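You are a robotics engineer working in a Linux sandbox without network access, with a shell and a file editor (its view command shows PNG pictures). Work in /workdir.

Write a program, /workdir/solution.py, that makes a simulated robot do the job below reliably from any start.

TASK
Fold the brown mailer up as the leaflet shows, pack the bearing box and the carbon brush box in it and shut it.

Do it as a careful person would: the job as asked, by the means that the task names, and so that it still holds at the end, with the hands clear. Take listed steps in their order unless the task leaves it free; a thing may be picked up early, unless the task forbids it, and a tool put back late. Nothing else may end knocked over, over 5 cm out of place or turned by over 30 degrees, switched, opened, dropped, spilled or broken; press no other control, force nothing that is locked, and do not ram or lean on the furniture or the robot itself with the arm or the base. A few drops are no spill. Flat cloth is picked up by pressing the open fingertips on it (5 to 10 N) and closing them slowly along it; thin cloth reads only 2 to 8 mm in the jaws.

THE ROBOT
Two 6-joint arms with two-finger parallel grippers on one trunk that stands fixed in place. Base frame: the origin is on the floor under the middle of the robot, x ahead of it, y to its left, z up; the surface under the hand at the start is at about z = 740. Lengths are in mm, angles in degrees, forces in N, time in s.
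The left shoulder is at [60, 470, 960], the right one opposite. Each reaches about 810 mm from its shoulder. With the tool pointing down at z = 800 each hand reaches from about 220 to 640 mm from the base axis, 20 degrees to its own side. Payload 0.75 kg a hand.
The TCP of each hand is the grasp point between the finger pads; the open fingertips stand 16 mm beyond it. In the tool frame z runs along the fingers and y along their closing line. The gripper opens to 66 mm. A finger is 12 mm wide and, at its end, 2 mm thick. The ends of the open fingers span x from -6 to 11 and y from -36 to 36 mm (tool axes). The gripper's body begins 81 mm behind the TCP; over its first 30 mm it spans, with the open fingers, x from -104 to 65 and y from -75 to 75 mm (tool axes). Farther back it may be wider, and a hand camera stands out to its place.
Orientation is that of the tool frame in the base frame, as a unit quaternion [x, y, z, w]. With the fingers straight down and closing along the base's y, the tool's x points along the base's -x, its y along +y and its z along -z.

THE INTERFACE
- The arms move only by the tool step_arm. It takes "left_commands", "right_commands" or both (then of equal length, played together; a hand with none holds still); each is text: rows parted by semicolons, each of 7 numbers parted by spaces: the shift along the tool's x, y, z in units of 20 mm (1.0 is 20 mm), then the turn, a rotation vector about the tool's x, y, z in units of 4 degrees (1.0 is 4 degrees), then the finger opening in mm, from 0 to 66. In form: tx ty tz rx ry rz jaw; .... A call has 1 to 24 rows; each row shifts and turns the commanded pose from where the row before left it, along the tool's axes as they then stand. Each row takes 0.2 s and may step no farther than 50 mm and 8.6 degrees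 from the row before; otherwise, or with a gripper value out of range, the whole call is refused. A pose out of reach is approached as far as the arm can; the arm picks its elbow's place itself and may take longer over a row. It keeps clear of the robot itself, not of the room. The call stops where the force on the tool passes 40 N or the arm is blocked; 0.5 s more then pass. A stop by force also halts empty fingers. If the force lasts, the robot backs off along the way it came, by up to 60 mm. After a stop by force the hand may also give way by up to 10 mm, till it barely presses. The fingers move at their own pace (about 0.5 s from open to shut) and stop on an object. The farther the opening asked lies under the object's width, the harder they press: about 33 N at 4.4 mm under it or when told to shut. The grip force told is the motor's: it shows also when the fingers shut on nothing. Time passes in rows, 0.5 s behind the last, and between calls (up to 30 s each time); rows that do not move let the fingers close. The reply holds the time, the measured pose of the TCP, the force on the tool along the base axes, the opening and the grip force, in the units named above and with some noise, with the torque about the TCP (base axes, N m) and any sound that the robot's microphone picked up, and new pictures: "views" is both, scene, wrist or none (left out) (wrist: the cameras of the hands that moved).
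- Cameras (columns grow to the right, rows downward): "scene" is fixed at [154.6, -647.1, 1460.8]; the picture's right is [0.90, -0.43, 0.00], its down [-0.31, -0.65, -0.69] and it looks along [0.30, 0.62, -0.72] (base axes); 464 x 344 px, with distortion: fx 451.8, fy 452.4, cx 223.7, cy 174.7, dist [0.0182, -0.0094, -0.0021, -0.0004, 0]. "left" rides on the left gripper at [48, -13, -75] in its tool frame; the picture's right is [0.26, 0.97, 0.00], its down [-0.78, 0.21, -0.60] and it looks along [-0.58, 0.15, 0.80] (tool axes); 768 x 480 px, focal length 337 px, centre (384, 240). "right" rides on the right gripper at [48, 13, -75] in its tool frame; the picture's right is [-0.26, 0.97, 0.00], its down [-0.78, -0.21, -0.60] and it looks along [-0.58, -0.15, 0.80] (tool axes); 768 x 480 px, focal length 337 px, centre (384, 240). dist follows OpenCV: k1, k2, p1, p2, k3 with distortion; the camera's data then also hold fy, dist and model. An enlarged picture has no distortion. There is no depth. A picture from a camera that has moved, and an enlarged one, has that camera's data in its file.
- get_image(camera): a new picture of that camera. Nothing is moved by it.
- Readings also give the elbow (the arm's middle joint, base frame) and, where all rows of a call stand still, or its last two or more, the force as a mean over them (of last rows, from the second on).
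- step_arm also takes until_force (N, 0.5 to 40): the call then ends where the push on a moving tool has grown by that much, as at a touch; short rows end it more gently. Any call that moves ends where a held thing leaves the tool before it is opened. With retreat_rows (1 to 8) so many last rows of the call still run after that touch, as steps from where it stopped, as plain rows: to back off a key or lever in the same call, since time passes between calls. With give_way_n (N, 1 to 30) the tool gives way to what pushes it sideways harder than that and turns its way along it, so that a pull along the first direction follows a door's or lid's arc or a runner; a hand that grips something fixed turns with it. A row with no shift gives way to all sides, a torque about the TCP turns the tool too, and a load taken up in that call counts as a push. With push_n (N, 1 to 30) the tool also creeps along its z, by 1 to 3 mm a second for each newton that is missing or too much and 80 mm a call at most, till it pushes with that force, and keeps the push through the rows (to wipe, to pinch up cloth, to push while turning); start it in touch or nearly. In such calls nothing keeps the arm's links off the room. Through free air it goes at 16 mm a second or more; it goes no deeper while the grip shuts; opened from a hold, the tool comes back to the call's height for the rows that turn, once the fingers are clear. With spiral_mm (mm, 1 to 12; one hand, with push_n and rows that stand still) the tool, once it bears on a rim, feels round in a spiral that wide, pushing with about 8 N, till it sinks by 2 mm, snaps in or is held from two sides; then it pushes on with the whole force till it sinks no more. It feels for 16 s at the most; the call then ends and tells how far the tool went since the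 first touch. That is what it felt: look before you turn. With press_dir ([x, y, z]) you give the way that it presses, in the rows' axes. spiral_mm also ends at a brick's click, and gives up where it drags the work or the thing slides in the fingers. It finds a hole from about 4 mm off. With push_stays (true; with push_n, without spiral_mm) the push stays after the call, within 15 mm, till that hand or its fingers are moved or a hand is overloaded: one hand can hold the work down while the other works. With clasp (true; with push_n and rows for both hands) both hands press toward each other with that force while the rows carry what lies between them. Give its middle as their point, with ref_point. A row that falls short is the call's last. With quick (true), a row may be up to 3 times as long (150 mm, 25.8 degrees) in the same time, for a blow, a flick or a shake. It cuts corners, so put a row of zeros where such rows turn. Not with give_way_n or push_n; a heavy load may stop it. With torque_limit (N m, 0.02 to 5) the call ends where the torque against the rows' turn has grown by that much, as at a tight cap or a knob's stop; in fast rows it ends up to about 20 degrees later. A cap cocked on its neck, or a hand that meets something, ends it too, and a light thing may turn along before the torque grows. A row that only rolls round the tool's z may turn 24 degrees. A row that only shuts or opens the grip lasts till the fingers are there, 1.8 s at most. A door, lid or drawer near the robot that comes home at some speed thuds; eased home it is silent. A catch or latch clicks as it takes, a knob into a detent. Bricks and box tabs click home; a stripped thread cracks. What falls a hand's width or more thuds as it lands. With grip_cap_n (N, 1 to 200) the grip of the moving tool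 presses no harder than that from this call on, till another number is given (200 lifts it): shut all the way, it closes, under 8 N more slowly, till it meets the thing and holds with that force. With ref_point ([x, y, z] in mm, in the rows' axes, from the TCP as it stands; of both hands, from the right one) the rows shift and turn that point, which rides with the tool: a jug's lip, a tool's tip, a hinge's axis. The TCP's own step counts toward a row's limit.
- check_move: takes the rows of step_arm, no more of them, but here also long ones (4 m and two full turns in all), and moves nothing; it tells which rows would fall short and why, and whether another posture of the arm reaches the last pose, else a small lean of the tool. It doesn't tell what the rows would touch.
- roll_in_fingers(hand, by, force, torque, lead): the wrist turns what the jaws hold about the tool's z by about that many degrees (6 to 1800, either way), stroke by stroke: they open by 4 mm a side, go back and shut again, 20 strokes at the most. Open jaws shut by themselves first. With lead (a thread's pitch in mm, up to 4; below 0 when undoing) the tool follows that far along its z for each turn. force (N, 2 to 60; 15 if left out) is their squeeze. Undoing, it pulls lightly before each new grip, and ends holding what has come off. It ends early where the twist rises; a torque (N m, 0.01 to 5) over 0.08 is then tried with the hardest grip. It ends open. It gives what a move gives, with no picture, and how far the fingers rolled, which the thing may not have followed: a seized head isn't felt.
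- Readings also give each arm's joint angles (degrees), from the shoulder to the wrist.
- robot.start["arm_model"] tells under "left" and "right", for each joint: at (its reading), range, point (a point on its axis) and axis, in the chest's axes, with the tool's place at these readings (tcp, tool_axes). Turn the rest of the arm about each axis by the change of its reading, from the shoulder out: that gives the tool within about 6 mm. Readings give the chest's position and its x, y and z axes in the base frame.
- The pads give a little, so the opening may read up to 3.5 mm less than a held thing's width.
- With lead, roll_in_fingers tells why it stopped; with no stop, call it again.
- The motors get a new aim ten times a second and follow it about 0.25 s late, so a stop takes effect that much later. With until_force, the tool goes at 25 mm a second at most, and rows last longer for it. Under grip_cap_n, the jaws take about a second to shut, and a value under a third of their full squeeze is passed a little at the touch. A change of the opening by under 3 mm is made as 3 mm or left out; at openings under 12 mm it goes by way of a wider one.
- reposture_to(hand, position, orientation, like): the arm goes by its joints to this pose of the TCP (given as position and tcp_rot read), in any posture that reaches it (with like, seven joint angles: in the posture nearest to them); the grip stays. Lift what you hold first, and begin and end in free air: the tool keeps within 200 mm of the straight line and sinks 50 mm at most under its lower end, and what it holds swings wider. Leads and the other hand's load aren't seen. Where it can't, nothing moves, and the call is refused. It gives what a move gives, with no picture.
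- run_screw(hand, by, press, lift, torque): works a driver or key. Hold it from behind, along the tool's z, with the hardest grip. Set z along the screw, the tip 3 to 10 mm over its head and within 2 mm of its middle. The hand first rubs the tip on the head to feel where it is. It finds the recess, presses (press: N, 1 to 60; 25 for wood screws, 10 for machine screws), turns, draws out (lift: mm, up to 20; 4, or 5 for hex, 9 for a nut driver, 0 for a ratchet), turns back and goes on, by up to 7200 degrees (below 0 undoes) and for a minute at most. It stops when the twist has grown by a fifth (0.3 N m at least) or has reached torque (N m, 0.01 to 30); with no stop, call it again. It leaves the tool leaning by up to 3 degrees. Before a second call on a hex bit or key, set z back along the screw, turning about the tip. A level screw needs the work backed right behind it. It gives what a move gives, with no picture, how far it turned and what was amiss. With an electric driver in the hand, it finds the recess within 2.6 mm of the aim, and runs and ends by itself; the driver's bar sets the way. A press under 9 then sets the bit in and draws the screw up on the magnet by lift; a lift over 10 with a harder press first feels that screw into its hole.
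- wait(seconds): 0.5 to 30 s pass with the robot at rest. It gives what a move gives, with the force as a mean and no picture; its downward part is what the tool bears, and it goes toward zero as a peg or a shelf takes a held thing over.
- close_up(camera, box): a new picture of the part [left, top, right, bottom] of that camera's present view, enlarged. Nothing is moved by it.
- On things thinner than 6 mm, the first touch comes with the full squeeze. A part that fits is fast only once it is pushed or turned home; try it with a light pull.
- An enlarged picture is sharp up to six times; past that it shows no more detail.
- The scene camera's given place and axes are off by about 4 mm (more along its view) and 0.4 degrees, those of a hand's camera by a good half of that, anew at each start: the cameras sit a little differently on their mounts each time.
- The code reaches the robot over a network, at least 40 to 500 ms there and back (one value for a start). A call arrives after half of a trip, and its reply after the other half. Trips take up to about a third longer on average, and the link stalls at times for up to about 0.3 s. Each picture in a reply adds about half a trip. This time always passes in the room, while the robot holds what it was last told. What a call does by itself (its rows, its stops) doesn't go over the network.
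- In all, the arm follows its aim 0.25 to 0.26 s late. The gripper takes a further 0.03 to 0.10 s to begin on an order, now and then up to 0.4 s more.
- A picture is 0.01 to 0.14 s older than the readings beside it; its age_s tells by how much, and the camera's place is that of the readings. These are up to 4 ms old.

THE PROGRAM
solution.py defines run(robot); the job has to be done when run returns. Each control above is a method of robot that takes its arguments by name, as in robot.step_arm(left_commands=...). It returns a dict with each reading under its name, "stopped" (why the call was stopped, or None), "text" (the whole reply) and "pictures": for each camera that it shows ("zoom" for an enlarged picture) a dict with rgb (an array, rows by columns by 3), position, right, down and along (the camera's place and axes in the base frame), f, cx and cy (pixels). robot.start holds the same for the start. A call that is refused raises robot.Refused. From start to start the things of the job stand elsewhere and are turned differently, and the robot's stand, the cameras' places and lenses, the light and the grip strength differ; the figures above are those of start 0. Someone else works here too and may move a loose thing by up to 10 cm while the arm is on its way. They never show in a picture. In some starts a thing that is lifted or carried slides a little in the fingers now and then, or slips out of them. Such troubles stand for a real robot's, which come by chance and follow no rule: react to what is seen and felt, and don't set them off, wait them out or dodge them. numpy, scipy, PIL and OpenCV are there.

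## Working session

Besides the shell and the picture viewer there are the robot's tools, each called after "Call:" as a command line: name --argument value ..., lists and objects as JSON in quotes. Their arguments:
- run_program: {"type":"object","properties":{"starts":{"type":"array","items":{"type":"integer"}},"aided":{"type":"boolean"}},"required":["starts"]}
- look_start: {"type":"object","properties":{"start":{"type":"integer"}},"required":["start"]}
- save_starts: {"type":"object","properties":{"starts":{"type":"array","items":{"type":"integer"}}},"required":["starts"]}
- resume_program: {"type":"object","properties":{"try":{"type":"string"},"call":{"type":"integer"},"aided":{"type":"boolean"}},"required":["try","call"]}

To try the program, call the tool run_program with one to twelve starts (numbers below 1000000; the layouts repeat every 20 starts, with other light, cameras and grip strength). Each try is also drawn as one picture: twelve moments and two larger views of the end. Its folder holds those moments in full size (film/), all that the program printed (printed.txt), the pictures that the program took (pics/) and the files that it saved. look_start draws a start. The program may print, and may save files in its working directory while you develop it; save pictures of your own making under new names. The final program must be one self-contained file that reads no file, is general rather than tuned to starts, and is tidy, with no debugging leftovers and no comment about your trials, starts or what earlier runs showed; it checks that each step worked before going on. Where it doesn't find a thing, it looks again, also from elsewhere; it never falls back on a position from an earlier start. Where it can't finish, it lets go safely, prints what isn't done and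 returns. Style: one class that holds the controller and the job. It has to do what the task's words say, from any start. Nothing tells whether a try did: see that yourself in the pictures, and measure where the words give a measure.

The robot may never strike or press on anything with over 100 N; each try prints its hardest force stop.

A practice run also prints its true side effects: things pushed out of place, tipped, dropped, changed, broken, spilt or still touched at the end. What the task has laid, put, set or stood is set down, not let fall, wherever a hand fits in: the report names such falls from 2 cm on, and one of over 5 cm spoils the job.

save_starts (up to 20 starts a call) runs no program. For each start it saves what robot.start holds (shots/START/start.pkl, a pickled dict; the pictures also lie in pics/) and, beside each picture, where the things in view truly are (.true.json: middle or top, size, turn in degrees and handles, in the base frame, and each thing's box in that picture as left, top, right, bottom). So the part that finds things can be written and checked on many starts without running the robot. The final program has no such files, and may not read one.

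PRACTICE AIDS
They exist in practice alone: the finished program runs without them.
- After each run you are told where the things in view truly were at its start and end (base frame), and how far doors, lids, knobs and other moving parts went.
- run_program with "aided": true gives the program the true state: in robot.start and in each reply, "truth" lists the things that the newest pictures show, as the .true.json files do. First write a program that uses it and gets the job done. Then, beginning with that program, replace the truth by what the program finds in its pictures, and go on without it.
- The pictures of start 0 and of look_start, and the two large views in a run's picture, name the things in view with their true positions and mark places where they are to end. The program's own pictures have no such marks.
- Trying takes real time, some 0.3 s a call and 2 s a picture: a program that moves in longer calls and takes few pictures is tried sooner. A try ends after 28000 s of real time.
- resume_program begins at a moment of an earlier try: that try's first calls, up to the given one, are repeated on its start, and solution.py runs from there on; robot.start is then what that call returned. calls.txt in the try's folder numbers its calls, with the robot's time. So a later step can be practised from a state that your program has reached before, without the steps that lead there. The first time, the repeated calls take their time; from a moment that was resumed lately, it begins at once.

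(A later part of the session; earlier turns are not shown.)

```bash
cd /workdir && cat src/5_job.py
```

```text
    # ---------------------------------------------------------------- working the card

    def hold(self, hand, x, y, azimuth, tilt, roll=0, weight=25, z=None):
        """Holds the mailer down with the shut fingertips."""
        down = self.point(hand, vec(x, y, z or BOARD + 5 * cos_sin(tilt)[1]), azimuth, tilt, roll)
        way = [above(down, 50, 70), above(down, 12), down]
        self.travel(hand, way)
        self.move(hand, way[:2], grip_cap_n=200)
        self.check_unmoved(hand)
        self.move(hand, [down], 4)
        for _ in range(3):
            self.bear(hand, down, weight)
            if abs(self.reply[hand + "_force"][2] - weight) < 3:
                break

    def start_crease(self, sites, out, length, squeeze=12, weight=27, drag=4):
        """Lifts a flat panel: one fingertip presses inside its crease, the other pinches its edge, and the hand rolls.

        A site is a hand and a point of the edge, which lies by length from the crease in the direction out."""
        def pose(hand, edge, facing, angle, shift=0, up=0, push=0):
            c, s = cos_sin(angle)
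            along, rise = 64 - length + length * c, length * s - BOARD
            z = turn(np.cross(out, EZ) * np.degrees(np.arctan2(rise, along))) @ -EZ
            return self.at(hand, edge + (shift - 64) * out + (BOARD + up - min(0, length * s)) * EZ, z,
                           facing * np.cross(out, EZ), np.hypot(along, rise), -out, -push * EZ)

        def course(*way):
            return [pose(*way, 0, 5, 110)] + [pose(*way, angle) for angle in range(0, 55, 9)]

        way = self.best_way([(*site, facing) for site in sites for facing in (1, -1)], course)
        hand, roll = way[0], partial(pose, *way)
        inward = -self.box[:3, :3] @ (out * (SIDE[hand], 1, 1))
        self.travel(hand, course(*way))
        self.move(hand, [roll(-2, 5, 40), roll(-2, 5, 6)], grip_cap_n=squeeze)
        self.check_unmoved(hand)
        self.settle(hand)
        self.move(hand, [roll(-2, 5, 0, 4), roll(-2, -5, 0, 4), roll(-2, -3, 0, 4)], 2)
        self.bear(hand, roll(1, -3), weight)
        play = 0
        for angle in range(2, 55, 4):
            T, jaw, _ = roll(angle, -3)
            held = self.bear(hand, (T, jaw - play - 4.5), weight, drag * inward, stay=2 * (angle < 4), gripping=True)
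            play = jaw - self.grip(hand)
            if not held or play > 7:
                break
        here = self.aimed(hand), min(66, self.reply[hand + "_grip_width"] + 4), -14 * EZ
        self.move(hand, [here], stay=1, grip_cap_n=200)
        self.move(hand, [above(here, 8)], 5)
        self.move(hand, [roll(angle, 0, 40)], 15)
        self.move(hand, [roll(angle / 2, 0, 110)], 15)

    def drag(self):
        """Pinches the strip of floor between two slots and slides the blank toward its site, as far as one hand can."""
        def pose(hand, side, wrist, x=0, z=1.5, jaw=25, push=2, part=0):
            T, jaw, force = self.at(hand, vec(86.5 * side - 4.7 * wrist + x, 0, z + 2.4), lean(90 - 90 * wrist, 27), wrist * EX,
                                    jaw, force=-push * EZ)
            return blend(self.box, self.site, part) @ inverse(self.box) @ T, jaw, force

        def course(hand, *grasp):
            path = [pose(hand, *grasp, 0, 90, 54)] + [pose(hand, *grasp, part=part) for part in np.linspace(0, 1, 11)]
            while path and (self.strain(hand, path) > 0 or self.posture(hand, path) is None):
                path.pop()
            return path

        way, path = max((((hand, side, wrist), course(hand, side, wrist)) for wrist, side, hand in product((1, -1), (1, -1), HANDS)),
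                        key=lambda found: len(found[1]))
        if len(path) < 3:
            raise Failed("no hand can slide the blank")
        hand, grasp = way[0], partial(pose, *way)
        self.travel(hand, path)
        self.move(hand, [grasp(0, z, 54, 0) for z in (30, 8)])
        self.check_unmoved(hand)
        self.settle(hand)
        self.move(hand, [grasp(0, 3, 54, 0)] + [grasp(x, 1.5, 54, 6) for x in (0, -5, 5, 0)], 3)
        self.move(hand, [grasp(push=6)], stay=4, grip_cap_n=16)
        if self.grip(hand) > 30:
            self.move(hand, path[1:], 8, gripping=True)
            self.box = on_bench(*place_of(self.aimed(hand) @ inverse(path[1][0]) @ self.box))
        here = self.aimed(hand), 50, -3 * EZ
        self.move(hand, [here], stay=2, grip_cap_n=200)
        self.move(hand, [above(here, 10)], 3)
        self.move(hand, [above(here, 80)])

    def shift(self):
        """Takes the mailer by its front wall and slides it to its site."""
        def pose(hand, part, z, jaw):
            T, jaw, force = self.at(hand, vec(35, -56.5, z), lean(0, 8), EX, jaw)
            return blend(self.box, self.site, part) @ inverse(self.box) @ T, jaw, force

        def course(hand):
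            return [pose(hand, 0, 110, 50)] + [pose(hand, part, 35, 0) for part in np.linspace(0, 1, 6)]

        hand, = self.best_way([(hand,) for hand in HANDS], course)
        self.travel(hand, course(hand))
        self.move(hand, [pose(hand, 0, z, 50) for z in (110, 70)], 15)
        self.check_unmoved(hand)
        self.move(hand, [pose(hand, 0, 35, 50)], 15)
        self.settle(hand)
        self.move(hand, course(hand)[1:2], stay=5, grip_cap_n=16)
        self.move(hand, course(hand)[1:], 8)
        self.settle(hand)
        self.box = self.site
        self.move(hand, [pose(hand, 1, 35, 40)], stay=1, grip_cap_n=200)
        self.move(hand, [pose(hand, 1, 110, 40)], 15)

    def front_wall(self, hand):
        """Scoops the front wall up with one of the open fingers and bends it far over, so that it springs back upright."""
        def pose(angle, reach, tilt, jaw, push=0):
            c, s = cos_sin(angle)
            z = turn(EY * np.interp(angle, (45, 120), (0, 18))) @ turn(EX * tilt) @ -EZ
            return self.at(hand, vec(60, -56.5 - reach * c - 1.5 * s, 1.5 + reach * s - 1.5 * c), z, EX, jaw, -EY, push * vec(0, s, c))

        keys = [(2, 62, 23, 66, 0), (2, 47, 25, 66, 0), (22, 45, 28, 66, 3), (45, 44, 28, 60, 4), (90, 42, 20, 40, 5),
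                (120, 44, 15, 30, 6), (138, 46, 10, 20, 6), (148.5 + 3 * self.tries, 46, 8, 20, 12)]
        way = [pose(60, 110, 15, 66), pose(20, 68, 20, 66), pose(*keys[0])]
        if self.seen["front"] > 55:
            keys = keys_from(keys, self.seen["front"] - 25)
            way = [above(pose(*keys[0]), up) for up in (70, 0)]
        self.hold(OTHER[hand], 55, 15, 20, 42)
        self.travel(hand, way + [pose(*key) for key in keys])
        self.move(hand, way, 12)
        self.sweep(hand, pose, keys, 6)
        self.press(hand, pose(*keys[-1]), 26)
        self.call("wait", seconds=6)
        self.sweep(hand, pose, [keys[-1], (140, 46, 10, 20, 5), (110, 44, 18, 30, 2), (78, 46, 22, 30, 0), (80, 110, 15, 30, 0)])
        self.withdraw(OTHER[hand])
        self.angles.update({"front": 88, "left front ear": -25, "right front ear": -25})

    def behind_lid(self, hand, angle, reach, x, azimuth, tilt, forward=0, down=0):
        """Waypoint of the fingertips on the outside of the back wall and the lid, when these stand at that angle."""
        c, s = cos_sin(angle)
        return self.point(hand, vec(x, 56.5 + reach * c + 3.5 * s, 1.5 + reach * s - 3.5 * c), azimuth, tilt, force=vec(0, -forward, -down))

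    def lift_lid(self, hand):
        """Reaches under the lid from the side and sets it upright, while the other hand holds the floor."""
        pose = partial(self.behind_lid, hand)
        keys = [(6, 115, 165, 10, 50), (6, 115, 119, 10, 50), (20, 115, 116, 18, 62), (35, 110, 100, 28, 76), (55, 105, 70, 30, 80),
                (75, 80, 45, 30, 76), (88, 60, 40, 30, 70), (60, 70, 50, 30, 74), (37, 90, 72, 28, 76), (36, 110, 170, 26, 72)]
        way = [pose(40, 150, 190, 10, 50), pose(*keys[0])]
        self.hold(OTHER[hand], 30, -5, -12, 30, roll=180)
        self.travel(hand, way + [pose(*key) for key in keys])
        self.move(hand, way, 15)
        self.sweep(hand, pose, keys)
        self.withdraw(OTHER[hand])
        self.angles["back"] = 45

    def back_wall(self, hand):
        """Bends the back wall far over the floor, while the other hand holds a side flap."""
        pose = partial(self.behind_lid, hand)
        keys = keys_from([(33, 108, 78, 27, 75, 0, 0), (55, 110, 66, 30, 80, 0, 1), (75, 88, 56, 30, 76, 2, 2), (100, 70, 46, 30, 62, 3, 3),
                          (122, 60, 34, 22, 48, 3, 4), (137, 52, 26, 10, 38, 3, 6), (151 + 3 * self.tries, 47, 24, 0, 30, 1, 12)],
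                         np.clip(self.seen["back"] - 12, 33, 70))
        way = [pose(*keys[0][:2], x, *keys[0][3:5]) for x in (170, keys[0][2])]
        self.hold(OTHER[hand], 115, -12, -8, 49, weight=32)
        self.travel(hand, way + [pose(*key) for key in keys])
        self.move(hand, way, 15)
        self.sweep(hand, pose, keys)
        self.press(hand, pose(*keys[-1]), 18)
        self.call("wait", seconds=6)
        self.sweep(hand, pose, [keys[-1], (140, 50, 35, 10, 35, 0, 4), (110, 55, 45, 25, 52, 0, 0), (70, 60, 60, 30, 66, 0, 0)])
        self.move(hand, [pose(65, 65, 200, 25, 55)])
        self.withdraw(OTHER[hand])
        self.angles.update({"back": 86, "left back ear": -15, "right back ear": -15})

    def pinch_flap(self, hand, name, root, keys):
        """Pushes a flap of an upright wall round with one finger and pinches it against the wall, which the other finger backs."""
        side, name = np.sign(root[1]), f"{hand} {name}"

        def pose(angle, reach, height, azimuth, tilt, clear):
            c, s = cos_sin(angle)
            tip = vec(*root, height) + reach * vec(c, -side * s, 0) + 2 * vec(s, side * c, 0)
            return self.at(hand, tip, lean(azimuth, tilt), heading(azimuth, 90), np.clip(58 + clear - side * tip[1], 0, 66), -side * EY)

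        way = [above((pose(*keys[0])[0], 0), up, back) for up, back in ((40, 60), (0, 0))]
        self.travel(hand, way + [pose(*key) for key in keys])
        self.move(hand, way, 15)
        self.sweep(hand, pose, keys)
        self.call("wait", seconds=4)
        T, jaw, _ = pose(*keys[-1])
        out = T[:3, 1] * np.sign(T[:3, 1] @ self.box[:3, 1] * side)
        self.move(hand, [(frame(p=out * (jaw - width) / 2) @ T, width, NO_FORCE) for width in np.linspace(jaw, 64, 7)[1:]])
        wide = frame(p=out * (jaw - 58) / 2) @ T, 66
        self.move(hand, [above(wide, 0, back) for back in (0, 85)], 12)
        self.angles[name] = 88

    def ears(self, hand):
        """Turns in those of the two ears on the hand's side that still stand out."""
        back, front = (self.seen[f"{hand} {name} ear"] for name in ("back", "front"))
        self.hold(OTHER[hand], 30, -25, -13, 20, roll=194)
        if back < 55:
            self.pinch_flap(hand, "back ear", (90, 56.5), [(min(-52, back - 32), 46, 27, -18, 52, 4), (30, 44, 28, -14, 48, 6), (90, 38, 36, -10, 51, 16),
                                                           (105, 35, 38, -8, 55, 16), (120, 32, 39, -5, 60, 3), (152, 31, 39, -3, 65, -2)])
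        if front < 55:
            self.pinch_flap(hand, "front ear", (90, -56.5), [(min(-50, front - 32), 46, 28, 0, 20, 4), (30, 44, 28, 0, 22, 6), (90, 38, 30, 0, 22, 14),
                                                             (105, 36, 31, 0, 21, 14), (120, 34, 32, 0, 20, 3), (152, 33, 32, 0, 20, -2)])
        self.withdraw(OTHER[hand])

    def side_wall(self, hand):
        """Scoops a side flap up with the outer finger, rolls it over the ears with the inner one and pinches it shut."""
        def pose(finger, outer, top, inner, reach, gap, depth, tilt, roll, jaw, push=0):
            T, z = fold({"right outer": outer, "right top": top, "right inner": inner})["right inner"], lean(0, tilt)
            return self.at(hand, apply(T, [155.1 + reach, -11, -gap]) + depth * z, z, turn(-EZ * roll) @ EY, jaw, finger * EX, push * T[:3, 2])

        def pinch(x, tilt, jaw, push):
            return self.at(hand, vec(x, -11, 15), lean(0, tilt), EY, jaw, force=-push * EZ)

        lift = [(1, 0, 0, 24, 60, 0, 17, 15, 15, 66), (1, 0, 0, 24, 52, 0, 14, 15, 15, 66), (1, 12, 8, 34, 52, 0, 14, 12, 12, 60),
                (1, 35, 14, 42, 38, 0, 0, 12, 8, 40), (1, 65, 14, 44, 38, 0, 0, 12, 4, 26), (1, 92, 14, 44, 38, 0, 0, 12, 4, 26)]
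        change = [lift[-2], (1, 38, 2, 25, 38, 4, 0, 12, 8, 40), (1, 38, 2, 25, 38, 4, -40, 12, 8, 40),
                  (-1, 35, 2, 25, 38, 14, -45, 12, 8, 66), (-1, 35, 2, 25, 38, 14, 0, 12, 8, 66)]
        over = [(-1, 35, 2, 25, 18, 12, 0, 12, 8, 66, 0), (-1, 60, 8, 34, 16, 2, 0, 12, 4, 66, 1), (-1, 90, 15, 42, 14, 1, 0, 12, 0, 66, 6),
                (-1, 90, 45, 42, 14, 1, 0, 12, 0, 66, 8), (-1, 90, 75, 42, 14, 1, 0, 12, 0, 66, 8), (-1, 90, 90, 42, 16, 1, 0, 12, 0, 66, 7),
                (-1, 90, 90, 50, 42, 0, 0, 8, 0, 48, 4), (-1, 90, 90, 72, 44, 0, 0, -2, 0, 26, 3)]
        way = [pose(1, 0, 0, 24, 64, 0, -60, 15, 15, 66), pose(*lift[0])]
        self.hold(OTHER[hand], 28, -25, -13, 20, roll=194)
        self.travel(hand, way + [pose(*key) for key in lift + over])
        self.move(hand, way, 15)
        self.sweep(hand, pose, lift)
        self.move(hand, [pose(*key) for key in change + over[:1]], 15)
        self.sweep(hand, pose, over[:-1], 6)
        self.move(OTHER[hand], [(self.aimed(OTHER[hand]), 0, -15 * EZ)])
        self.sweep(hand, pose, over[-2:], 6)
        self.sweep(hand, pinch, [(85, -2, 20, 0), (86, -2, 3, 0)])
        for _ in range(3):
            self.sweep(hand, pinch, [(86, -2, 3, 0), (89, 10, 3, -2), (90, -4, 3, 10)])
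            if self.reply[hand + "_grip_width"] < 12:
                break
        self.sweep(hand, pinch, [(90, -4, 3, 10), (90, -4, 3, 16), (90, 0, 30, 0)])
        self.move(hand, [above(pinch(90, 0, 30, 0), 85)])
        self.withdraw(OTHER[hand])
        self.angles.update({f"{hand} {name}": 90 for name in ("outer", "top", "inner")})

    def lock_side(self, hand):
        """Presses on top of a rolled side wall, so that its tabs click into the floor's slots."""
        def pose(z, push=0):
            return self.at(hand, vec(87.5, -11, z), -EZ, EY, force=-push * EZ)

        self.travel(hand, [pose(130), pose(58)])
        self.move(hand, [pose(66)])
        self.check_unmoved(hand)
        self.settle(hand)
        self.move(hand, [pose(58, 3), pose(58, 20 + 5 * self.tries)], 3, stay=2)
        self.move(hand, [pose(66)], 5)
        self.move(hand, [pose(130)])
        self.pressed.add(hand)
        self.angles.update({hand + " top": 90, hand + " inner": 90})

    def hold_goods(self, hand):
        """Holds the mailer down by the small box on the hand's own side."""
        self.hold(hand, 33, 0, -90, 25, roll=181, z=21.5)

    def tuck(self):
        """Takes the tuck flap loosely between the fingers, from the side, and turns it about its crease."""
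        def pose(angle, lead, x, jaw):
            T = fold({"back": 89, "tuck": angle})["tuck"]
            return self.at("right", apply(T, [x, 250, 1.5]), -EX, turn(EX * lead) @ T[:3, :3] @ -EY, jaw)

        keys = [(0, 0, 140, 40), (0, 0, 58, 40), (0, 0, 58, 7), (10, 20, 58, 7), (40, 24, 58, 7), (80, 24, 58, 7), (115, 24, 58, 7)]
        self.hold_goods("left")
        self.travel("right", [pose(*key) for key in keys])
        self.sweep("right", pose, keys)
        self.call("wait", seconds=3)
        self.sweep("right", pose, [keys[-1], (62, 5, 58, 7), (58, 0, 58, 28), (58, 0, 140, 28)])
        self.withdraw("left")
        self.angles["tuck"] = 57

    def wing(self, hand):
        self.hold_goods(OTHER[hand])
        self.pinch_flap(hand, "wing", (82, 56.5), [(-25, 36, 103, 0, 70, 4), (30, 36, 103, 0, 70, 4), (90, 35, 104, 0, 70, 8),
                                                   (105, 33, 105, 0, 70, 8), (120, 31, 106, 0, 70, 3), (150, 30, 106, 0, 70, -2)])
        self.withdraw(OTHER[hand])

    def shut(self):
        """One finger leads the lid down while the other bends the tuck flap in behind the front wall."""
        def pose(lid, behind, tilt, jaw, gap=0, back=0, down=0):
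            T = fold({"back": 89, "lid": lid})["lid"]
            z = turn(EX * tilt) @ lean(0, np.interp(lid, (0, 54), (28, 15)))
            return self.at("right", apply(T, [5, 221.1 - behind, -gap]), z, EX, jaw, EY, vec(0, back, -down))

        keys = [(0, 12, 10, 34, 46, 0, 0), (25, 26, 4, 34, 31, -2, 0), (50, 34, 0, 34, 22, -1, 1), (55, 11, 2, 34, 1, 0, 2),
                (56, 17, 16, 34, 0, 2, 2), (56, 22, 27, 29, 0, 5, 2), (65, 22, 34, 29, 0, 5, 2), (73, 22, 39, 29, 0, 5, 3),
                (76, 22, 22, 52, 0, 0, 4), (84, 24, 5, 56, 0, 0, 5), (92, 25, 0, 56, 0, 0, 7)]
        way = [above(pose(*keys[0]), up) for up in (70, 0)]
        self.hold("left", 90, 0, 0, 45, roll=-90, weight=18, z=59)
        self.travel("right", way + [pose(*key) for key in keys])
        self.move("right", way, 15)
        self.sweep("right", pose, keys, 6)
        self.call("wait", seconds=6)
        self.sweep("right", pose, [keys[-1], (92, 25, 0, 56, 15, 0, 0), (92, 25, 0, 56, 90, 0, 0)])
        self.withdraw("left")
        self.angles.update({"lid": 90, "tuck": 88})

    # ---------------------------------------------------------------- the small boxes

    def carry(self, name, target):
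        """Takes a small box by its sides and sets it down at the target."""
        shape = GOODS[name][0]
        width, length, _ = shape["size"]
        R, wide = aim(lean(-90, 12), EY), min(66, width + 20)

        def pose(place, up, jaw=0, ahead=0):
            return place @ frame(R, vec(0, ahead, 6 + up) - R @ TIP), jaw, NO_FORCE

        def turns():
            return [self.goods[name] @ frame(turn(EZ * yaw)) for yaw in range(0, 360, 90 if width == length else 180)]

        def course(hand, start):
            return [pose(start, 115, 66, (28, 0, 50)[self.tries % 3]), pose(start, 0)]

        def set_down(place):
            self.move(hand, [pose(place, -1)], 8, stay=1)
            self.move(hand, [pose(place, 0, width + 7)], stay=2, grip_cap_n=200)
            self.move(hand, [pose(place, 65, width + 7), pose(place, 110, width + 7, -40)], 12)
            self.goods[name] = place

        if self.goods.get(name) is None:
            self.find(name)
        delivery = [pose(target, 85, ahead=-30), pose(target, 0)]
        hands = [hand for hand in HANDS if self.strain(hand, delivery) < 40 and self.posture(hand, delivery) is not None]
        hand, start = self.best_way(list(product(hands, turns())), course)
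        self.travel(hand, course(hand, start))
        self.move(hand, course(hand, start)[:1])
        if start[2, 3] < TABLE + 1:
            self.goods[name] = spot(shape, self.picture(hand), 0, start)
            if self.goods[name] is None or not any(near(start, place, 25, 20) for place in turns()):
                raise Failed(f"the {name} is no longer where it was")
        start = min(turns(), key=lambda place: np.linalg.norm(place[:3, :3] - start[:3, :3]))
        self.move(hand, [pose(start, 70, wide), pose(start, 30, wide)])
        self.settle(hand)
        self.move(hand, [pose(start, 0, wide)], 8)
        self.goods[name] = None
        self.move(hand, [pose(start, 0)], stay=5, grip_cap_n=20)
        self.move(hand, [pose(start, 85)], 15, gripping=True)
        if abs(self.grip(hand) - width) > 5:
            raise Failed(f"the {name} isn't in the fingers")
        self.travel(hand, delivery)
        self.move(hand, [pose(target, 65)], gripping=True)
        if abs(self.grip(hand) - width) > 5:
            raise Failed(f"the {name} has slipped out")
        try:
            self.check_unmoved(hand)
        except Failed:
            self.travel(hand, [pose(start, 85), pose(start, 0)])
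            set_down(start)
            raise
        self.settle(hand)
        set_down(target)

    def choose_sites(self):
        """Chooses the hand that lifts the lid, where the bench is barer, and where the mailer stands for each part of the job."""
        self.bench = [*self.views.values(), *filter(None, [self.look_down(hand, *place) for hand in HANDS for place in ((540, 330), (430, 220))])]
        zone = np.array(list(product(range(450, 600, 10), range(200, 380, 10), [TABLE])))
        card = apply(self.box, surface(self.angles))

        def clutter(hand):
            points = zone * (1, -SIDE[hand], 1)
            return cluttered(self.bench, points[np.linalg.norm((points[:, None] - card)[..., :2], axis=2).min(1) > 30])

        self.lead = min(HANDS, key=clutter)
        s = -SIDE[self.lead]
        self.sites = dict(creases=on_bench(365, 10 * s, -90), walls=on_bench(388, 30 * s, 12 * s - 90), box=on_bench(385, 5 * s - 5, -88))

    def make_room(self, name):
        """Moves a small box to bare bench nearby if it lies where the blank or a hand is to go."""
        shape, hand, _ = GOODS[name]
        card, stops = surface(self.angles), [self.box, *self.sites.values()]
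        reach = list(product(np.arange(120, 290, 20) * SIDE[self.lead], range(115, 240, 20), [0]))
        swept = np.concatenate([apply(blend(a, b, part), card[card[:, 2] < 35]) for a, b in zip(stops, stops[1:]) for part in np.linspace(0, 1, 6)]
                               + [apply(self.sites["walls"], reach)])

        def clearance(place, points=swept):
            return (np.abs(apply(inverse(place), points)[:, :2]) - shape["size"][:2] / 2).max(1)

        def merit(place):
            foot = apply(place, np.array(list(product(np.linspace(-0.7, 0.7, 7), np.linspace(-0.7, 0.7, 7), [0]))) * shape["size"])
            return (min(clearance(place).min(), 32) - 80 * cluttered(self.bench, foot[clearance(self.goods[name], foot) > 12])
                    - 0.03 * np.linalg.norm(place[:3, 3] - self.goods[name][:3, 3]))

        self.find(name)
        places = [on_bench(x, -y * SIDE[hand], -90) for x in range(290, 551, 10) for y in range(160, 401, 10) if np.hypot(x - 100, y - 470) < 530]
        best = max(places, key=merit)
        if clearance(self.goods[name]).min() > 16 or merit(best) < merit(self.goods[name]) + 4:
            return self.cleared.add(name)
        self.carry(name, best)

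    def berth(self, name):
        return self.box @ frame(p=(*GOODS[name][2], BOARD))

    def is_packed(self, name):
        """Whether the small box is seen to lie in its place, clear of where the lid's flaps go."""
        shape, own, _ = GOODS[name]
        if self.goods[name] is None or self.goods[name][2, 3] < TABLE + 1:
            return False
        place = spot(shape, self.views[OTHER[own]], BOARD, self.berth(name))
        self.goods[name] = self.berth(name) if place is None else place
        x, y, _ = apply(inverse(self.box) @ self.goods[name], shape["corners"][:, 1:]).T
        return place is not None and np.abs(x).max() < 76 and y.min() > -45 and near(self.berth(name), place, (9, 15, 9), 181)

    # ---------------------------------------------------------------- the job

    def back_off(self):
        """Lets go and draws both hands back."""
        for hand in sorted(set(HANDS) - set(self.parked), key=lambda hand: -self.force[hand][2]):
            with suppress(Failed):
                if self.reply[hand + "_grip_width"] > 2:
                    self.move(hand, [(self.tool(hand), 66, NO_FORCE)], stay=3, grip_cap_n=200)
                if self.tool(hand)[2, 3] < 960:
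                    self.withdraw(hand)

    def endure(self, action):
        """Runs the action, and backs off if it fails; tells if it ran through."""
        try:
            action()
            return True
        except (Failed, self.robot.Refused) as trouble:
            print("Trouble:", trouble)
            self.back_off()
            return False

    def attempt(self, action, worked=()):
        self.endure(action)
        if self.calibrated and not any(self.endure(partial(self.look, worked)) for _ in range(2)):
            raise Failed("the mailer is lost from sight")

    def achieve(self, what, done, action, worked=(), tries=4):
        """Does the action, with the mailer at its site, till a look shows that it is done."""
        for self.tries in range(tries):
            if done():
                return
            for _ in range(5):
                if self.site is not None and not near(self.site, self.box, (16, 9, 9), 4):
                    self.attempt(self.shift if self.angles["front"] > 60 and not self.rocked else self.drag)
            self.attempt(action, worked)
        if not done():
            raise Failed(f"{what} didn't work")

    def bend(self, least, action, tries=4):
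        """Does the action till these creases are bent by at least so much."""
        self.achieve("bending the " + " and the ".join(least), lambda: all(self.angles[name] >= least[name] for name in least),
                     action, least, tries)

    def prepare(self):
        self.achieve("calibrating the arms", lambda: self.calibrated, self.calibrate)
        self.bend({"back": 13}, partial(self.start_crease, list(product(HANDS, (vec(102, 108.3, 0), vec(-102, 108.3, 0)))), EY, 52), 8)
        self.achieve("looking over the bench", lambda: self.sites, self.choose_sites)
        for name in GOODS:
            self.achieve(f"moving the {name} aside", lambda: name in self.cleared, partial(self.make_room, name), tries=5)
        self.site = self.sites["creases"]
        for hand in HANDS:
            self.bend({hand + " inner": 14}, partial(self.start_crease, [(hand, vec(207.4, 0, 0))], EX, 56, 8, 25, 2), 8)

    def raise_walls(self):
        self.site = self.sites["walls"]
        self.bend({"front": 11}, partial(self.start_crease, list(product(HANDS, (vec(60, -111.4, 0), vec(-60, -111.4, 0)))), -EY, 55), 8)
        self.bend({"front": 84}, partial(self.front_wall, OTHER[self.lead]))
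        self.bend({"back": 30}, partial(self.lift_lid, self.lead))
        self.bend({"back": 84}, partial(self.back_wall, self.lead))

    def turn_ears_in(self):
        self.site = self.sites["box"]
        for hand in HANDS:
            ears = hand + " front ear", hand + " back ear"
            self.bend(dict.fromkeys(ears, 55), partial(self.ears, hand))
            for angles in self.angles, self.seen:
                angles.update(dict.fromkeys(ears, 88))

    def roll_sides(self):
        for hand in HANDS:
            clicks = self.clicks
            self.bend({hand + " outer": 78}, partial(self.side_wall, hand))
            self.achieve(f"locking the {hand} side wall", lambda: hand in self.pressed and self.clicks >= clicks + 2, partial(self.lock_side, hand))

    def pack(self):
        for name in GOODS:
            self.achieve(f"packing the {name}", partial(self.is_packed, name), lambda: self.carry(name, self.berth(name)), tries=6)

    def close(self):
        self.bend({"tuck": 42}, self.tuck)
        for hand in reversed(HANDS):
            self.bend({hand + " wing": 78}, partial(self.wing, hand))
        self.bend({"lid": 85, "tuck": 75}, self.shut)

    def run(self):
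        stages = {"starting the creases": self.prepare, "raising the front and back walls": self.raise_walls,
                  "turning the ears in": self.turn_ears_in, "rolling the side walls over": self.roll_sides,
                  "packing the two boxes": self.pack, "shutting the lid": self.close}
        for what in list(stages):
            try:
                stages[what]()
            except Failed as trouble:
                self.back_off()
                print(f"Stopped, as {trouble}. Not done: {', '.join(stages)}.")
                return
            del stages[what]
        print("The mailer is folded, packed and shut.")


def run(robot):
    MailerPacker(robot).run()
```

```bash
cd /workdir && cat src/1_head.py src/2_see.py
```

```text
"""Folds the brown mailer, packs the bearing box and the carbon brush box in it and shuts it.

Lengths are in mm, angles in degrees, forces in N. The mailer's frame has its origin under the middle of its floor,
X along its long side and Y toward its lid. Moves at the mailer are written for the right hand and mirrored for the left.
"""
import re
from contextlib import suppress
from functools import partial
from itertools import product

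import cv2
import numpy as np
from scipy import ndimage

HANDS = ("left", "right")
OTHER = dict(left="right", right="left")
SIDE = dict(left=-1, right=1)
EX, EY, EZ = np.eye(3)
NO_FORCE = np.zeros(3)
TABLE = 740.0
# The edge of the robot's own stand (x and z).
STAND = 178.0, 833.0


class Failed(Exception):
    """Something did not go as meant."""


# -------------------------------------------------------------------- geometry

def vec(*values):
    return np.array(values, float)


def unit(v):
    return np.asarray(v, float) / np.linalg.norm(v)


def cos_sin(degrees):
    return np.cos(np.radians(degrees)), np.sin(np.radians(degrees))


def wrap(degrees):
    return (degrees + 180) % 360 - 180


def angle_from(a, b, axis):
    return np.degrees(np.arctan2(np.cross(a, b) @ axis, a @ b))


def turn(degrees):
    """Rotation matrix of a rotation vector."""
    return cv2.Rodrigues(np.radians(np.asarray(degrees, float)))[0]


def turn_of(R):
    """Rotation vector of a rotation matrix."""
    if np.trace(R) > 2.9:
        w = vec(R[2, 1] - R[1, 2], R[0, 2] - R[2, 0], R[1, 0] - R[0, 1]) / 2
        s = np.linalg.norm(w)
        return np.degrees(w * (np.arcsin(s) / s if s > 1e-9 else 1))
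    return np.degrees(cv2.Rodrigues(np.ascontiguousarray(R))[0].ravel())


def square(M):
    u, _, v = np.linalg.svd(np.asarray(M, float))
    return u @ v


def from_quaternion(q):
    q = unit(q) * (1 if q[3] >= 0 else -1)
    s = np.linalg.norm(q[:3])
    return turn(q[:3] / max(s, 1e-12) * np.degrees(2 * np.arctan2(s, q[3])))


def to_quaternion(R):
    w = np.radians(turn_of(R))
    a = np.linalg.norm(w)
    return np.r_[w / max(a, 1e-12) * np.sin(a / 2), np.cos(a / 2)]


def frame(R=np.eye(3), p=(0, 0, 0)):
    T = np.eye(4)
    T[:3, :3], T[:3, 3] = R, p
    return T


def on_bench(x, y, yaw):
    return frame(turn(EZ * yaw), (x, y, TABLE))


def place_of(T):
    return T[0, 3], T[1, 3], np.degrees(np.arctan2(T[1, 0], T[0, 0]))


def nudge(x):
    """Frame of a shift x[:3] and a turn x[3:6]."""
    return frame(turn(x[3:6]), x[:3])


def offset_of(T):
    return np.r_[T[:3, 3], turn_of(T[:3, :3])]


def inverse(T):
    return frame(T[:3, :3].T, -T[:3, :3].T @ T[:3, 3])


def apply(T, points):
    return np.asarray(points, float) @ T[:3, :3].T + T[:3, 3]


def about(axis, point, degrees):
    R = turn(axis * degrees)
    return frame(R, point - R @ point)


def blend(A, B, f):
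    return frame(A[:3, :3] @ turn(f * turn_of(A[:3, :3].T @ B[:3, :3])), A[:3, 3] + f * (B[:3, 3] - A[:3, 3]))


def near(A, B, mm, degrees):
    gap = offset_of(inverse(A) @ B)
    return np.linalg.norm(gap[:3] / mm) < 1 and np.linalg.norm(gap[3:]) < degrees


def heading(azimuth, tilt):
    """Direction that leans by tilt from straight down toward azimuth."""
    (c, s), (down, out) = cos_sin(azimuth), cos_sin(tilt)
    return vec(out * c, out * s, -down)


def lean(azimuth, tilt):
    """Way of the fingers when the wrist lies toward azimuth from their tips, tilt from straight above."""
    return heading(azimuth + 180, tilt)


def aim(z, x):
    """Axes with z as given and x as near as can be to the one given."""
    y = unit(np.cross(z, x))
    return np.stack([np.cross(y, unit(z)), y, unit(z)], 1)


def above(waypoint, up, back=0):
    """The waypoint raised, and drawn back along the fingers, without its push."""
    return frame(p=up * EZ) @ waypoint[0] @ frame(p=-back * EZ), waypoint[1], NO_FORCE


def looking(hand, eye, target, up):
    """Waypoint from which the hand's camera, at eye and on top, sees the target between the open fingertips."""
    mount = MOUNT[hand][:3, 3]
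    R = aim(np.subtract(target, eye), up) @ aim(TIP - mount, EX).T
    return frame(R, eye - R @ mount), 66, NO_FORCE


def keys_from(keys, start):
    """The rows from where their first number passes start, led by a row for that place."""
    first = [np.interp(start, [key[0] for key in keys], column) for column in zip(*keys)]
    return [(start, *first[1:])] + [key for key in keys if key[0] > start + 3]


# -------------------------------------------------------------------- the gripper and the arms

JOINTS = [0, 1, 3, 4, 5, 6]
TIP = vec(5, 0, 16)
WRIST = vec(0, 0, -184)
# The gripper as blocks in the tool's frame (x, y and z from and to): fingers, rail, two cameras and wrist.
BLOCKS = np.array([(-8, 16, -40, 40, -10, 16), (-27, 29, -60, 60, -72, -10), (-30, 30, -75, 75, -103, -72),
                   (38, 65, -28, 28, -98, -68), (-118, -30, -21, 21, -140, -90), (-35, 35, -38, 38, -215, -103)], float)
SHELL = np.array([(x, y, z) for b in BLOCKS
                  for x in np.linspace(*b[:2], 3) for y in np.linspace(*b[2:4], 4) for z in np.linspace(*b[4:], 3)])
BODY = SHELL[72:180]
MOUNT = {hand: frame(aim([-0.5777, -0.1548 * s, 0.8014], [-0.2588 * s, 0.9659, 0]), [47.6, 12.8 * s, -74.5])
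         for hand, s in SIDE.items()}
# Spread of an arm's errors: joint zeros, foot, camera mount, length of upper arm and forearm.
ARM_SPREAD = np.r_[1.5, 1.0, 1.0, 3, 3, 3, 4, 4, 4, 0.5, 0.5, 0.5, 3, 3, 3, 0.25, 0.25, 0.25, 1.5, 1.5]
# How far each joint sags and how far its friction holds it back: unloaded, and for each N m of load.
SAG = np.array([[0, 0.135, 0, 0, 0, -0.1], [0, 0.136, 0.074, 0.54, 0.26, 3.7]])
FRICTION = np.array([[0.19, 0.546, 0.46, 0.2, 0.23, 0.23], [0, 0.066, 0, 0, 0.08, 0]])
# Stiffness of the joints, N m a degree.
STIFFNESS = np.radians([130.0, 265.0, 250.0, 60.0, 115.0, 30.0])
# The force reading, friction included, that a push is kept under.
MOST_READING = 36.0
# From where the right camera views the blank to calibrate its arm: the eye, the spot that it sees from the blank's
# middle, and the azimuth of the picture's top.
VANTAGES = [((450, -300, 290), (-30, -90), 135), ((230, -270, 170), (-30, 0), 165), ((340, -40, 170), (90, -30), -165),
            ((260, -50, 190), (90, -90), -60), ((270, -210, 170), (90, -90), -30), ((280, 70, 290), (90, -30), 30),
            ((400, 10, 160), (-30, 0), 30), ((450, -260, 150), (-30, 0), -75)]


# -------------------------------------------------------------------- the things

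BOARD = 3.0
# The right half of the blank: for each panel the one it hangs on, a point of its crease, the way it lies from there,
# and its outline.
HALF_BLANK = {
    "floor": (None, (0, 0), (0, 0), [(93.2, -56.5), (93.2, 56.5)]),
    "front": ("floor", (0, -56.5), (0, -1), [(2, -100.7), (7.6, -103.8), (10.8, -111.4), (90, -111.4), (90, -56.5)]),
    "back": ("floor", (0, 56.5), (0, 1), [(90, 56.5), (90, 111.7)]),
    "lid": ("back", (0, 111.7), (0, 1), [(82, 111.7), (82, 221.1)]),
    "tuck": ("lid", (0, 221.1), (0, 1), [(77.3, 221.1), (77.3, 247.5), (75.6, 256), (70.8, 263), (63.7, 267.8), (55.3, 269.8)]),
    "wing": ("lid", (82, 0), (1, 0), [(82, 114.3), (89, 115.3), (96, 118.5), (104, 125.5), (114, 137), (127.5, 160.5),
                                      (127.5, 198), (82, 214.5)]),
    "front ear": ("front", (90, 0), (1, 0), [(90, -109), (116.5, -107.5), (142, -93.5), (142, -63.5), (138, -59.6), (90, -59.6)]),
    "back ear": ("back", (90, 0), (1, 0), [(90, 59.6), (138, 59.6), (142, 63.5), (142, 93.5), (116.5, 107.5), (90, 109)]),
    "outer": ("floor", (93.2, 0), (1, 0), [(93.2, -57.7), (148.3, -57.7), (148.3, 57.7), (93.2, 57.7)]),
    "top": ("outer", (148.3, 0), (1, 0), [(148.3, -54), (155.1, -53.6), (155.1, 53.6), (148.3, 54)]),
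    "inner": ("top", (155.1, 0), (1, 0), [(155.1, -53.6), (207.4, -50.7), (207.4, -41), (210.2, -40), (210.2, -20), (207.4, -19),
                                          (207.4, 19), (210.2, 20), (210.2, 40), (207.4, 41), (207.4, 50.7), (155.1, 53.6)]),
}


def blank_panels():
    """All panels by name, each after the one it hangs on: (parent, point of the crease, its axis, outline)."""
    panels = {}
    for name, (parent, point, way, outline) in HALF_BLANK.items():
        right = np.array([(x, y, 0.63 * BOARD) for x, y in outline])
        left = (right * (-1, 1, 1))[::-1]
        if not way[0]:
            panels[name] = parent, vec(*point, BOARD / 2), np.cross((*way, 0), EZ), np.r_[right, left]
            continue
        for hand, corners in zip(HANDS, (left, right)):
            panels[f"{hand} {name}"] = (parent if parent in panels else f"{hand} {parent}",
                                        vec(SIDE[hand] * point[0], 0, BOARD / 2), -SIDE[hand] * EY, corners)
    return panels


def make_shape(panels, thickness, colour):
    """A thing of hinged slabs, with its corners, points along its edges and points all over it, each led by its slab's number."""
    names, corners, edges, spots = list(panels), [], [], []
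    carries = np.eye(len(names))
    for k, (parent, _, _, outline) in enumerate(panels.values()):
        if parent:
            carries[k] += carries[names.index(parent)]
        middle = outline.mean(0)
        for a, b in zip(outline, np.roll(outline, -1, 0)):
            length = np.linalg.norm(b - a)
            n = max(1, int(length / 4))
            corners.append((k, *a))
            edges += [(k, *(a + (b - a) * (i + 0.5) / n), *unit(b - a)) for i in range(n)]
            spots += [(k, *(middle + (p - middle) * f)) for p in np.linspace(a, b, int(length / 22) + 2)[1:] for f in (0.5, 1)]
    return dict(panels=panels, thickness=thickness, colour=colour, carries=carries,
                corners=np.array(corners), edges=np.array(edges), spots=np.array(spots))


def small_box(width, length, height, colour):
    outline = np.array([(x * width, y * length, height) for x, y in ((1, -1), (1, 1), (-1, 1), (-1, -1))]) / 2
    return make_shape({"body": (None, np.zeros(3), np.zeros(3), outline)}, height, colour) | dict(size=vec(width, length, height))


MAILER = make_shape(blank_panels(), BOARD, "brown")
# For each small box its shape, the hand on whose side it lies and its place on the mailer's floor.
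GOODS = {"bearing box": (small_box(52, 52, 18, "blue"), "left", (-27, 3)),
         "carbon brush box": (small_box(42, 85, 17, "orange"), "right", (34, 4))}


def fold(angles, shape=MAILER):
    """For each panel, the frame that takes it from the flat blank to where these angles of the creases put it."""
    frames = {}
    for name, (parent, point, axis, _) in shape["panels"].items():
        frames[name] = frames[parent] @ about(axis, point, angles.get(name, 0.0)) if parent else np.eye(4)
    return frames


def placed(frames, rows):
    """The points in rows, each moved by the frame whose number leads its row."""
    T = np.array(list(frames))[rows[:, 0].astype(int)]
    return np.einsum("nij,nj->ni", T[:, :3, :3], rows[:, 1:4]) + T[:, :3, 3]


def surface(angles):
    return placed(fold(angles).values(), MAILER["spots"])


# -------------------------------------------------------------------- pictures

def project(view, points):
    d = (np.asarray(points, float) - view["eye"][:3, 3]) @ view["eye"][:3, :3]
    z = np.maximum(d[..., 2], 15.0)
    x, y = d[..., 0] / z, d[..., 1] / z
    if view.get("dist") is not None and len(view["dist"]) == 5:
        k1, k2, p1, p2, k3 = view["dist"]
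        r = np.minimum(x * x + y * y, 2.0)
        s = 1 + r * (k1 + r * (k2 + r * k3))
        x, y = x * s + 2 * p1 * x * y + p2 * (r + 2 * x * x), y * s + p1 * (r + 2 * y * y) + 2 * p2 * x * y
    return np.stack([view["cx"] + view["f"] * x, view["cy"] + view.get("fy", view["f"]) * y], -1)


def sample(image, uv, outside=0.0):
    return ndimage.map_coordinates(image, [uv[..., 1], uv[..., 0]], order=1, cval=outside)


def bench_grid(step, height=0):
    """Points all over the part of the bench that the hands can reach."""
    return np.stack(np.meshgrid(np.arange(210, 621, step), np.arange(-560, 561, step), TABLE + height, indexing="ij"), -1)[:, :, 0]


def colours_at(view, points):
    return np.stack([sample(view["rgb"][..., k], project(view, points)) for k in range(3)], 1)


def bench_colour(view):
    """Colour of the grey bench in a camera's picture: the cooler of the two that make up the middle of the bench."""
    points = bench_grid(6).reshape(-1, 3)
    colours = colours_at(view, points[np.abs(points[:, 1]) < 270])
    colours = colours[colours.max(1) > 0.45 * np.percentile(colours.max(1), 95)]
    warmth = np.log((colours[:, 0] + 5) / (colours[:, 2] + 5))
    card = np.percentile(warmth, 85)
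    return np.median(colours[np.abs(warmth - card + 0.47) < 0.15], 0)


def cluttered(views, points):
    """The share of these points of the bench that none of the views shows to be bare."""
    colours = np.array([np.log((colours_at(view, points) + 6) / (view["grey"] + 6)) for view in views])
    return ((np.ptp(colours, axis=2) > 0.12) | (colours.mean(2) < -0.8)).all(0).sum() / max(len(points), 1)


def tint(view, colour):
    """Adds to the view how far each pixel has that colour, where that can't be told, and a small picture of votes.

    The small boxes' colours are taken against their surroundings, and their labels and glare count as paint too."""
    def stands_out(values):
        small = cv2.resize(np.clip(128 + 80 * (values - values.mean()), 0, 255).astype(np.uint8), None, fx=0.25, fy=0.25)
        ground = cv2.medianBlur(small, 2 * int(13 * view["f"] / (view["eye"][2, 3] - TABLE)) + 1)
        return values - values.mean() - (cv2.resize(ground, values.shape[::-1]) - 128.0) / 80

    if colour not in view:
        rgb = cv2.GaussianBlur(view["rgb"], (0, 0), 0.8) * (view["grey"].mean() / view["grey"]).astype(np.float32)
        red, green, blue = np.log(rgb + 6).transpose(2, 0, 1)
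        light = rgb.max(2) / np.percentile(rgb[::4, ::4].max(2), 85)
        if colour == "brown":
            hue = paint = np.clip((red - blue - 0.06) / 0.42, 0, 1)
        else:
            hue = np.clip((stands_out(red - green) - 0.05) / 0.28 if colour == "orange" else (blue - red - 0.1) / 0.55, 0, 1)
            paint = np.clip(hue + np.clip((stands_out(blue) - 0.12) / 0.35, 0, 1), 0, 1)
        dark = (light < 0.2) | (light < 0.42) & (np.abs(red - blue) < 0.4)
        dark = cv2.morphologyEx(dark.astype(np.uint8), cv2.MORPH_OPEN, np.ones((5, 5)))
        view[colour] = dict(hue=hue, paint=paint, hidden=cv2.dilate(dark, np.ones((7, 7))).astype(np.float32),
                            votes=cv2.resize(np.where(dark, 0, 2 * paint - 1), None, fx=0.25, fy=0.25, interpolation=cv2.INTER_AREA))
    return view[colour]


def shadow(view, shape, frames, scale):
    """Mask of where the thing shows in the picture, at that scale."""
    mask = np.zeros(np.round(np.array(view["rgb"].shape[:2]) * scale).astype(int), np.uint8)
    slabs = shape["corners"][:, 0].astype(int)
    middle, half = placed(frames, shape["corners"]), frames[slabs, :3, 2] * shape["thickness"] / 2
    corners = np.round(((project(view, np.r_[middle + half, middle - half]) + 0.5) * scale - 0.5) * 8).astype(np.int32)
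    for face in np.split(corners, np.flatnonzero(np.diff(np.r_[slabs, slabs + len(frames)])) + 1):
        cv2.fillPoly(mask, [face], 1, shift=3)
    return mask


def contour(view, shape, frames):
    """The points of the thing's edges that stand out against the background: slab, place, pixel and outward normal."""
    slabs = shape["edges"][:, 0].astype(int)
    middle, turns = placed(frames, shape["edges"]), frames[slabs, :3, :3]
    along = project(view, middle + np.einsum("nij,nj->ni", turns, shape["edges"][:, 4:])) - project(view, middle)
    across = along[:, ::-1] * (1, -1) / (np.linalg.norm(along, axis=1, keepdims=True) + 1e-9)
    half = turns[:, :, 2] * shape["thickness"] / 2
    half *= np.sign(((project(view, middle + half) - project(view, middle)) * across).sum(1))[:, None]
    slabs, points, normals = np.r_[slabs, slabs], np.r_[middle + half, middle - half], np.r_[across, -across]
    uv, mask, hidden = project(view, points), shadow(view, shape, frames, 2), tint(view, shape["colour"])["hidden"]
    blocked = sum(sample(mask, 2 * (uv + d * normals) + 0.5, 1) + sample(hidden, uv + (d - 2) * normals, 1) for d in (1, 4))
    return [values[blocked == 0] for values in (slabs, points, uv, normals)]


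def edge_gaps(paint, uv, normals, reach):
    """How far along each normal the colour ends, and whether it clearly does."""
    steps = np.arange(-reach - 1, reach + 1.01, 0.5)
    profile = sample(paint, uv[:, None] + steps[:, None] * normals[:, None])
    fall, steps = profile[:, :-4] - profile[:, 4:], steps[2:-2]
    best = (fall * (1 - 0.4 * np.abs(steps) / reach)).argmax(1)
    peak = np.maximum(fall - 0.5 * fall[np.arange(len(uv)), best, None], 0) * (np.abs(steps - steps[best, None]) < 2.1)
    return peak @ steps / (peak.sum(1) + 1e-9), peak.max(1, initial=0) > 0.08


def locate(shape, views, pose, spread, angles=None, pivot=None, search=True):
    """Fits a thing to pictures, first by its area and then by its edges.

    spread tells how far off the guess may be: shift and turn about the pivot, then each crease. Gives the pose, the
    angles, the share of the edges that were found in their place, and the information on the pose."""
    names = list(shape["panels"])
    pivot = pose if pivot is None else pivot
    guess = np.r_[np.zeros(6), [(angles or {}).get(name, 0.0) for name in names]]
    spread = np.r_[spread, np.zeros(len(guess) - len(spread))] + 1e-3
    x = guess.copy()

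    def frames_of(x):
        return pivot @ nudge(x) @ inverse(pivot) @ pose @ np.array(list(fold(dict(zip(names, x[6:])), shape).values()))

    def score(x):
        frames = frames_of(x)
        votes = sum((tint(view, shape["colour"])["votes"] * shadow(view, shape, frames, 0.25)).sum() for view in views)
        return votes - np.abs((x - guess) / spread) @ np.where(np.arange(len(x)) < 6, 1.5, 6)

    best = score(x)
    for part, count in ((0.5, 5), (0.5, 5), (0.25, 2), (0.12, 1), (0.12, 1), (0.06, 1)) if search else ():
        for step in np.diag(part * spread)[spread > 2.5]:
            best, x = max([(best, x)] + [(score(x + k * step), x + k * step) for k in range(-count, count + 1) if k],
                          key=lambda found: found[0])

    hinges = np.array([(k, *point, *axis) for k, (_, point, axis, _) in enumerate(shape["panels"].values())])
    for reach in (12, 9, 6, 4, 3, 2.5) if search else (5, 4, 3, 2.5):
        frames, base = frames_of(x), pivot @ nudge(x)
        hinge_points, hinge_axes = placed(frames, hinges), np.einsum("nij,nj->ni", frames[:, :3, :3], hinges[:, 4:])
        rows, gaps, found = [], [], []
        for view in views:
            slabs, points, uv, normals = contour(view, shape, frames)
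            slope = np.stack([((project(view, points + e) - uv) * normals).sum(1) for e in np.eye(3)], 1)
            swing = (np.cross(points[:, None] - hinge_points, slope[:, None]) * hinge_axes).sum(2) * shape["carries"][slabs]
            rows.append(np.c_[slope @ pivot[:3, :3], np.radians(np.c_[np.cross(points - base[:3, 3], slope) @ pivot[:3, :3], swing])])
            gap, clear = edge_gaps(view[shape["colour"]]["paint"], uv, normals, reach)
            gaps.append(gap)
            found.append(clear)
        J, gaps, found = np.concatenate(rows), np.concatenate(gaps), np.concatenate(found)
        misses = gaps
        for _ in range(4):
            weights = found / (1 + (4 * misses / reach) ** 2)
            information = J.T @ (J * weights[:, None]) + np.diag(spread ** -2.0)
            step = np.linalg.solve(information, J.T @ (weights * gaps) + (guess - x) / spread ** 2)
            misses = gaps - J @ step
        x = x + step
    share = (found & (np.abs(misses) < 1.5)).sum() / max(len(found), 0.05 * len(shape["edges"]), 20)
    return frames_of(x)[0], dict(zip(names, x[6:])), share, information[:6, :6]


def spot(shape, view, height, guess=None):
    """Finds a small box that lies at that height over the bench by its coloured rim, near the guess if there is one."""
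    width, length, top = shape["size"]
    grid = bench_grid(2, height + top)
    hue = sample(tint(view, shape["colour"])["hue"], project(view, grid))
    weight = 1 if guess is None else 2.5 * (np.linalg.norm((grid - guess[:3, 3])[..., :2], axis=2) < 24)
    patch = np.stack(np.mgrid[-70:71:2, -70:71:2], -1)
    found = []
    for yaw in range(0, 90 if width == length else 180, 10):
        out = (np.abs(patch @ turn(EZ * yaw)[:2, :2]) - (width / 2, length / 2)).max(2)
        zones = (np.abs(out + 1.5) < 1.6, 1), (np.abs(out - 13) < 4, -1), (out < -12, -0.4)
        match = weight * cv2.filter2D(hue, -1, sum(sign * zone / zone.sum() for zone, sign in zones))
        found.append((match.max(), *grid.reshape(-1, 3)[match.argmax(), :2], yaw))
    match, *place = max(found)
    pose, _, share, _ = locate(shape, [view], frame(p=EZ * height) @ on_bench(*place), [4, 4, 0, 0, 0, 6], search=False)
    return pose if match > 0.3 and share > (0.58 if guess is None else 0.42) else None
```

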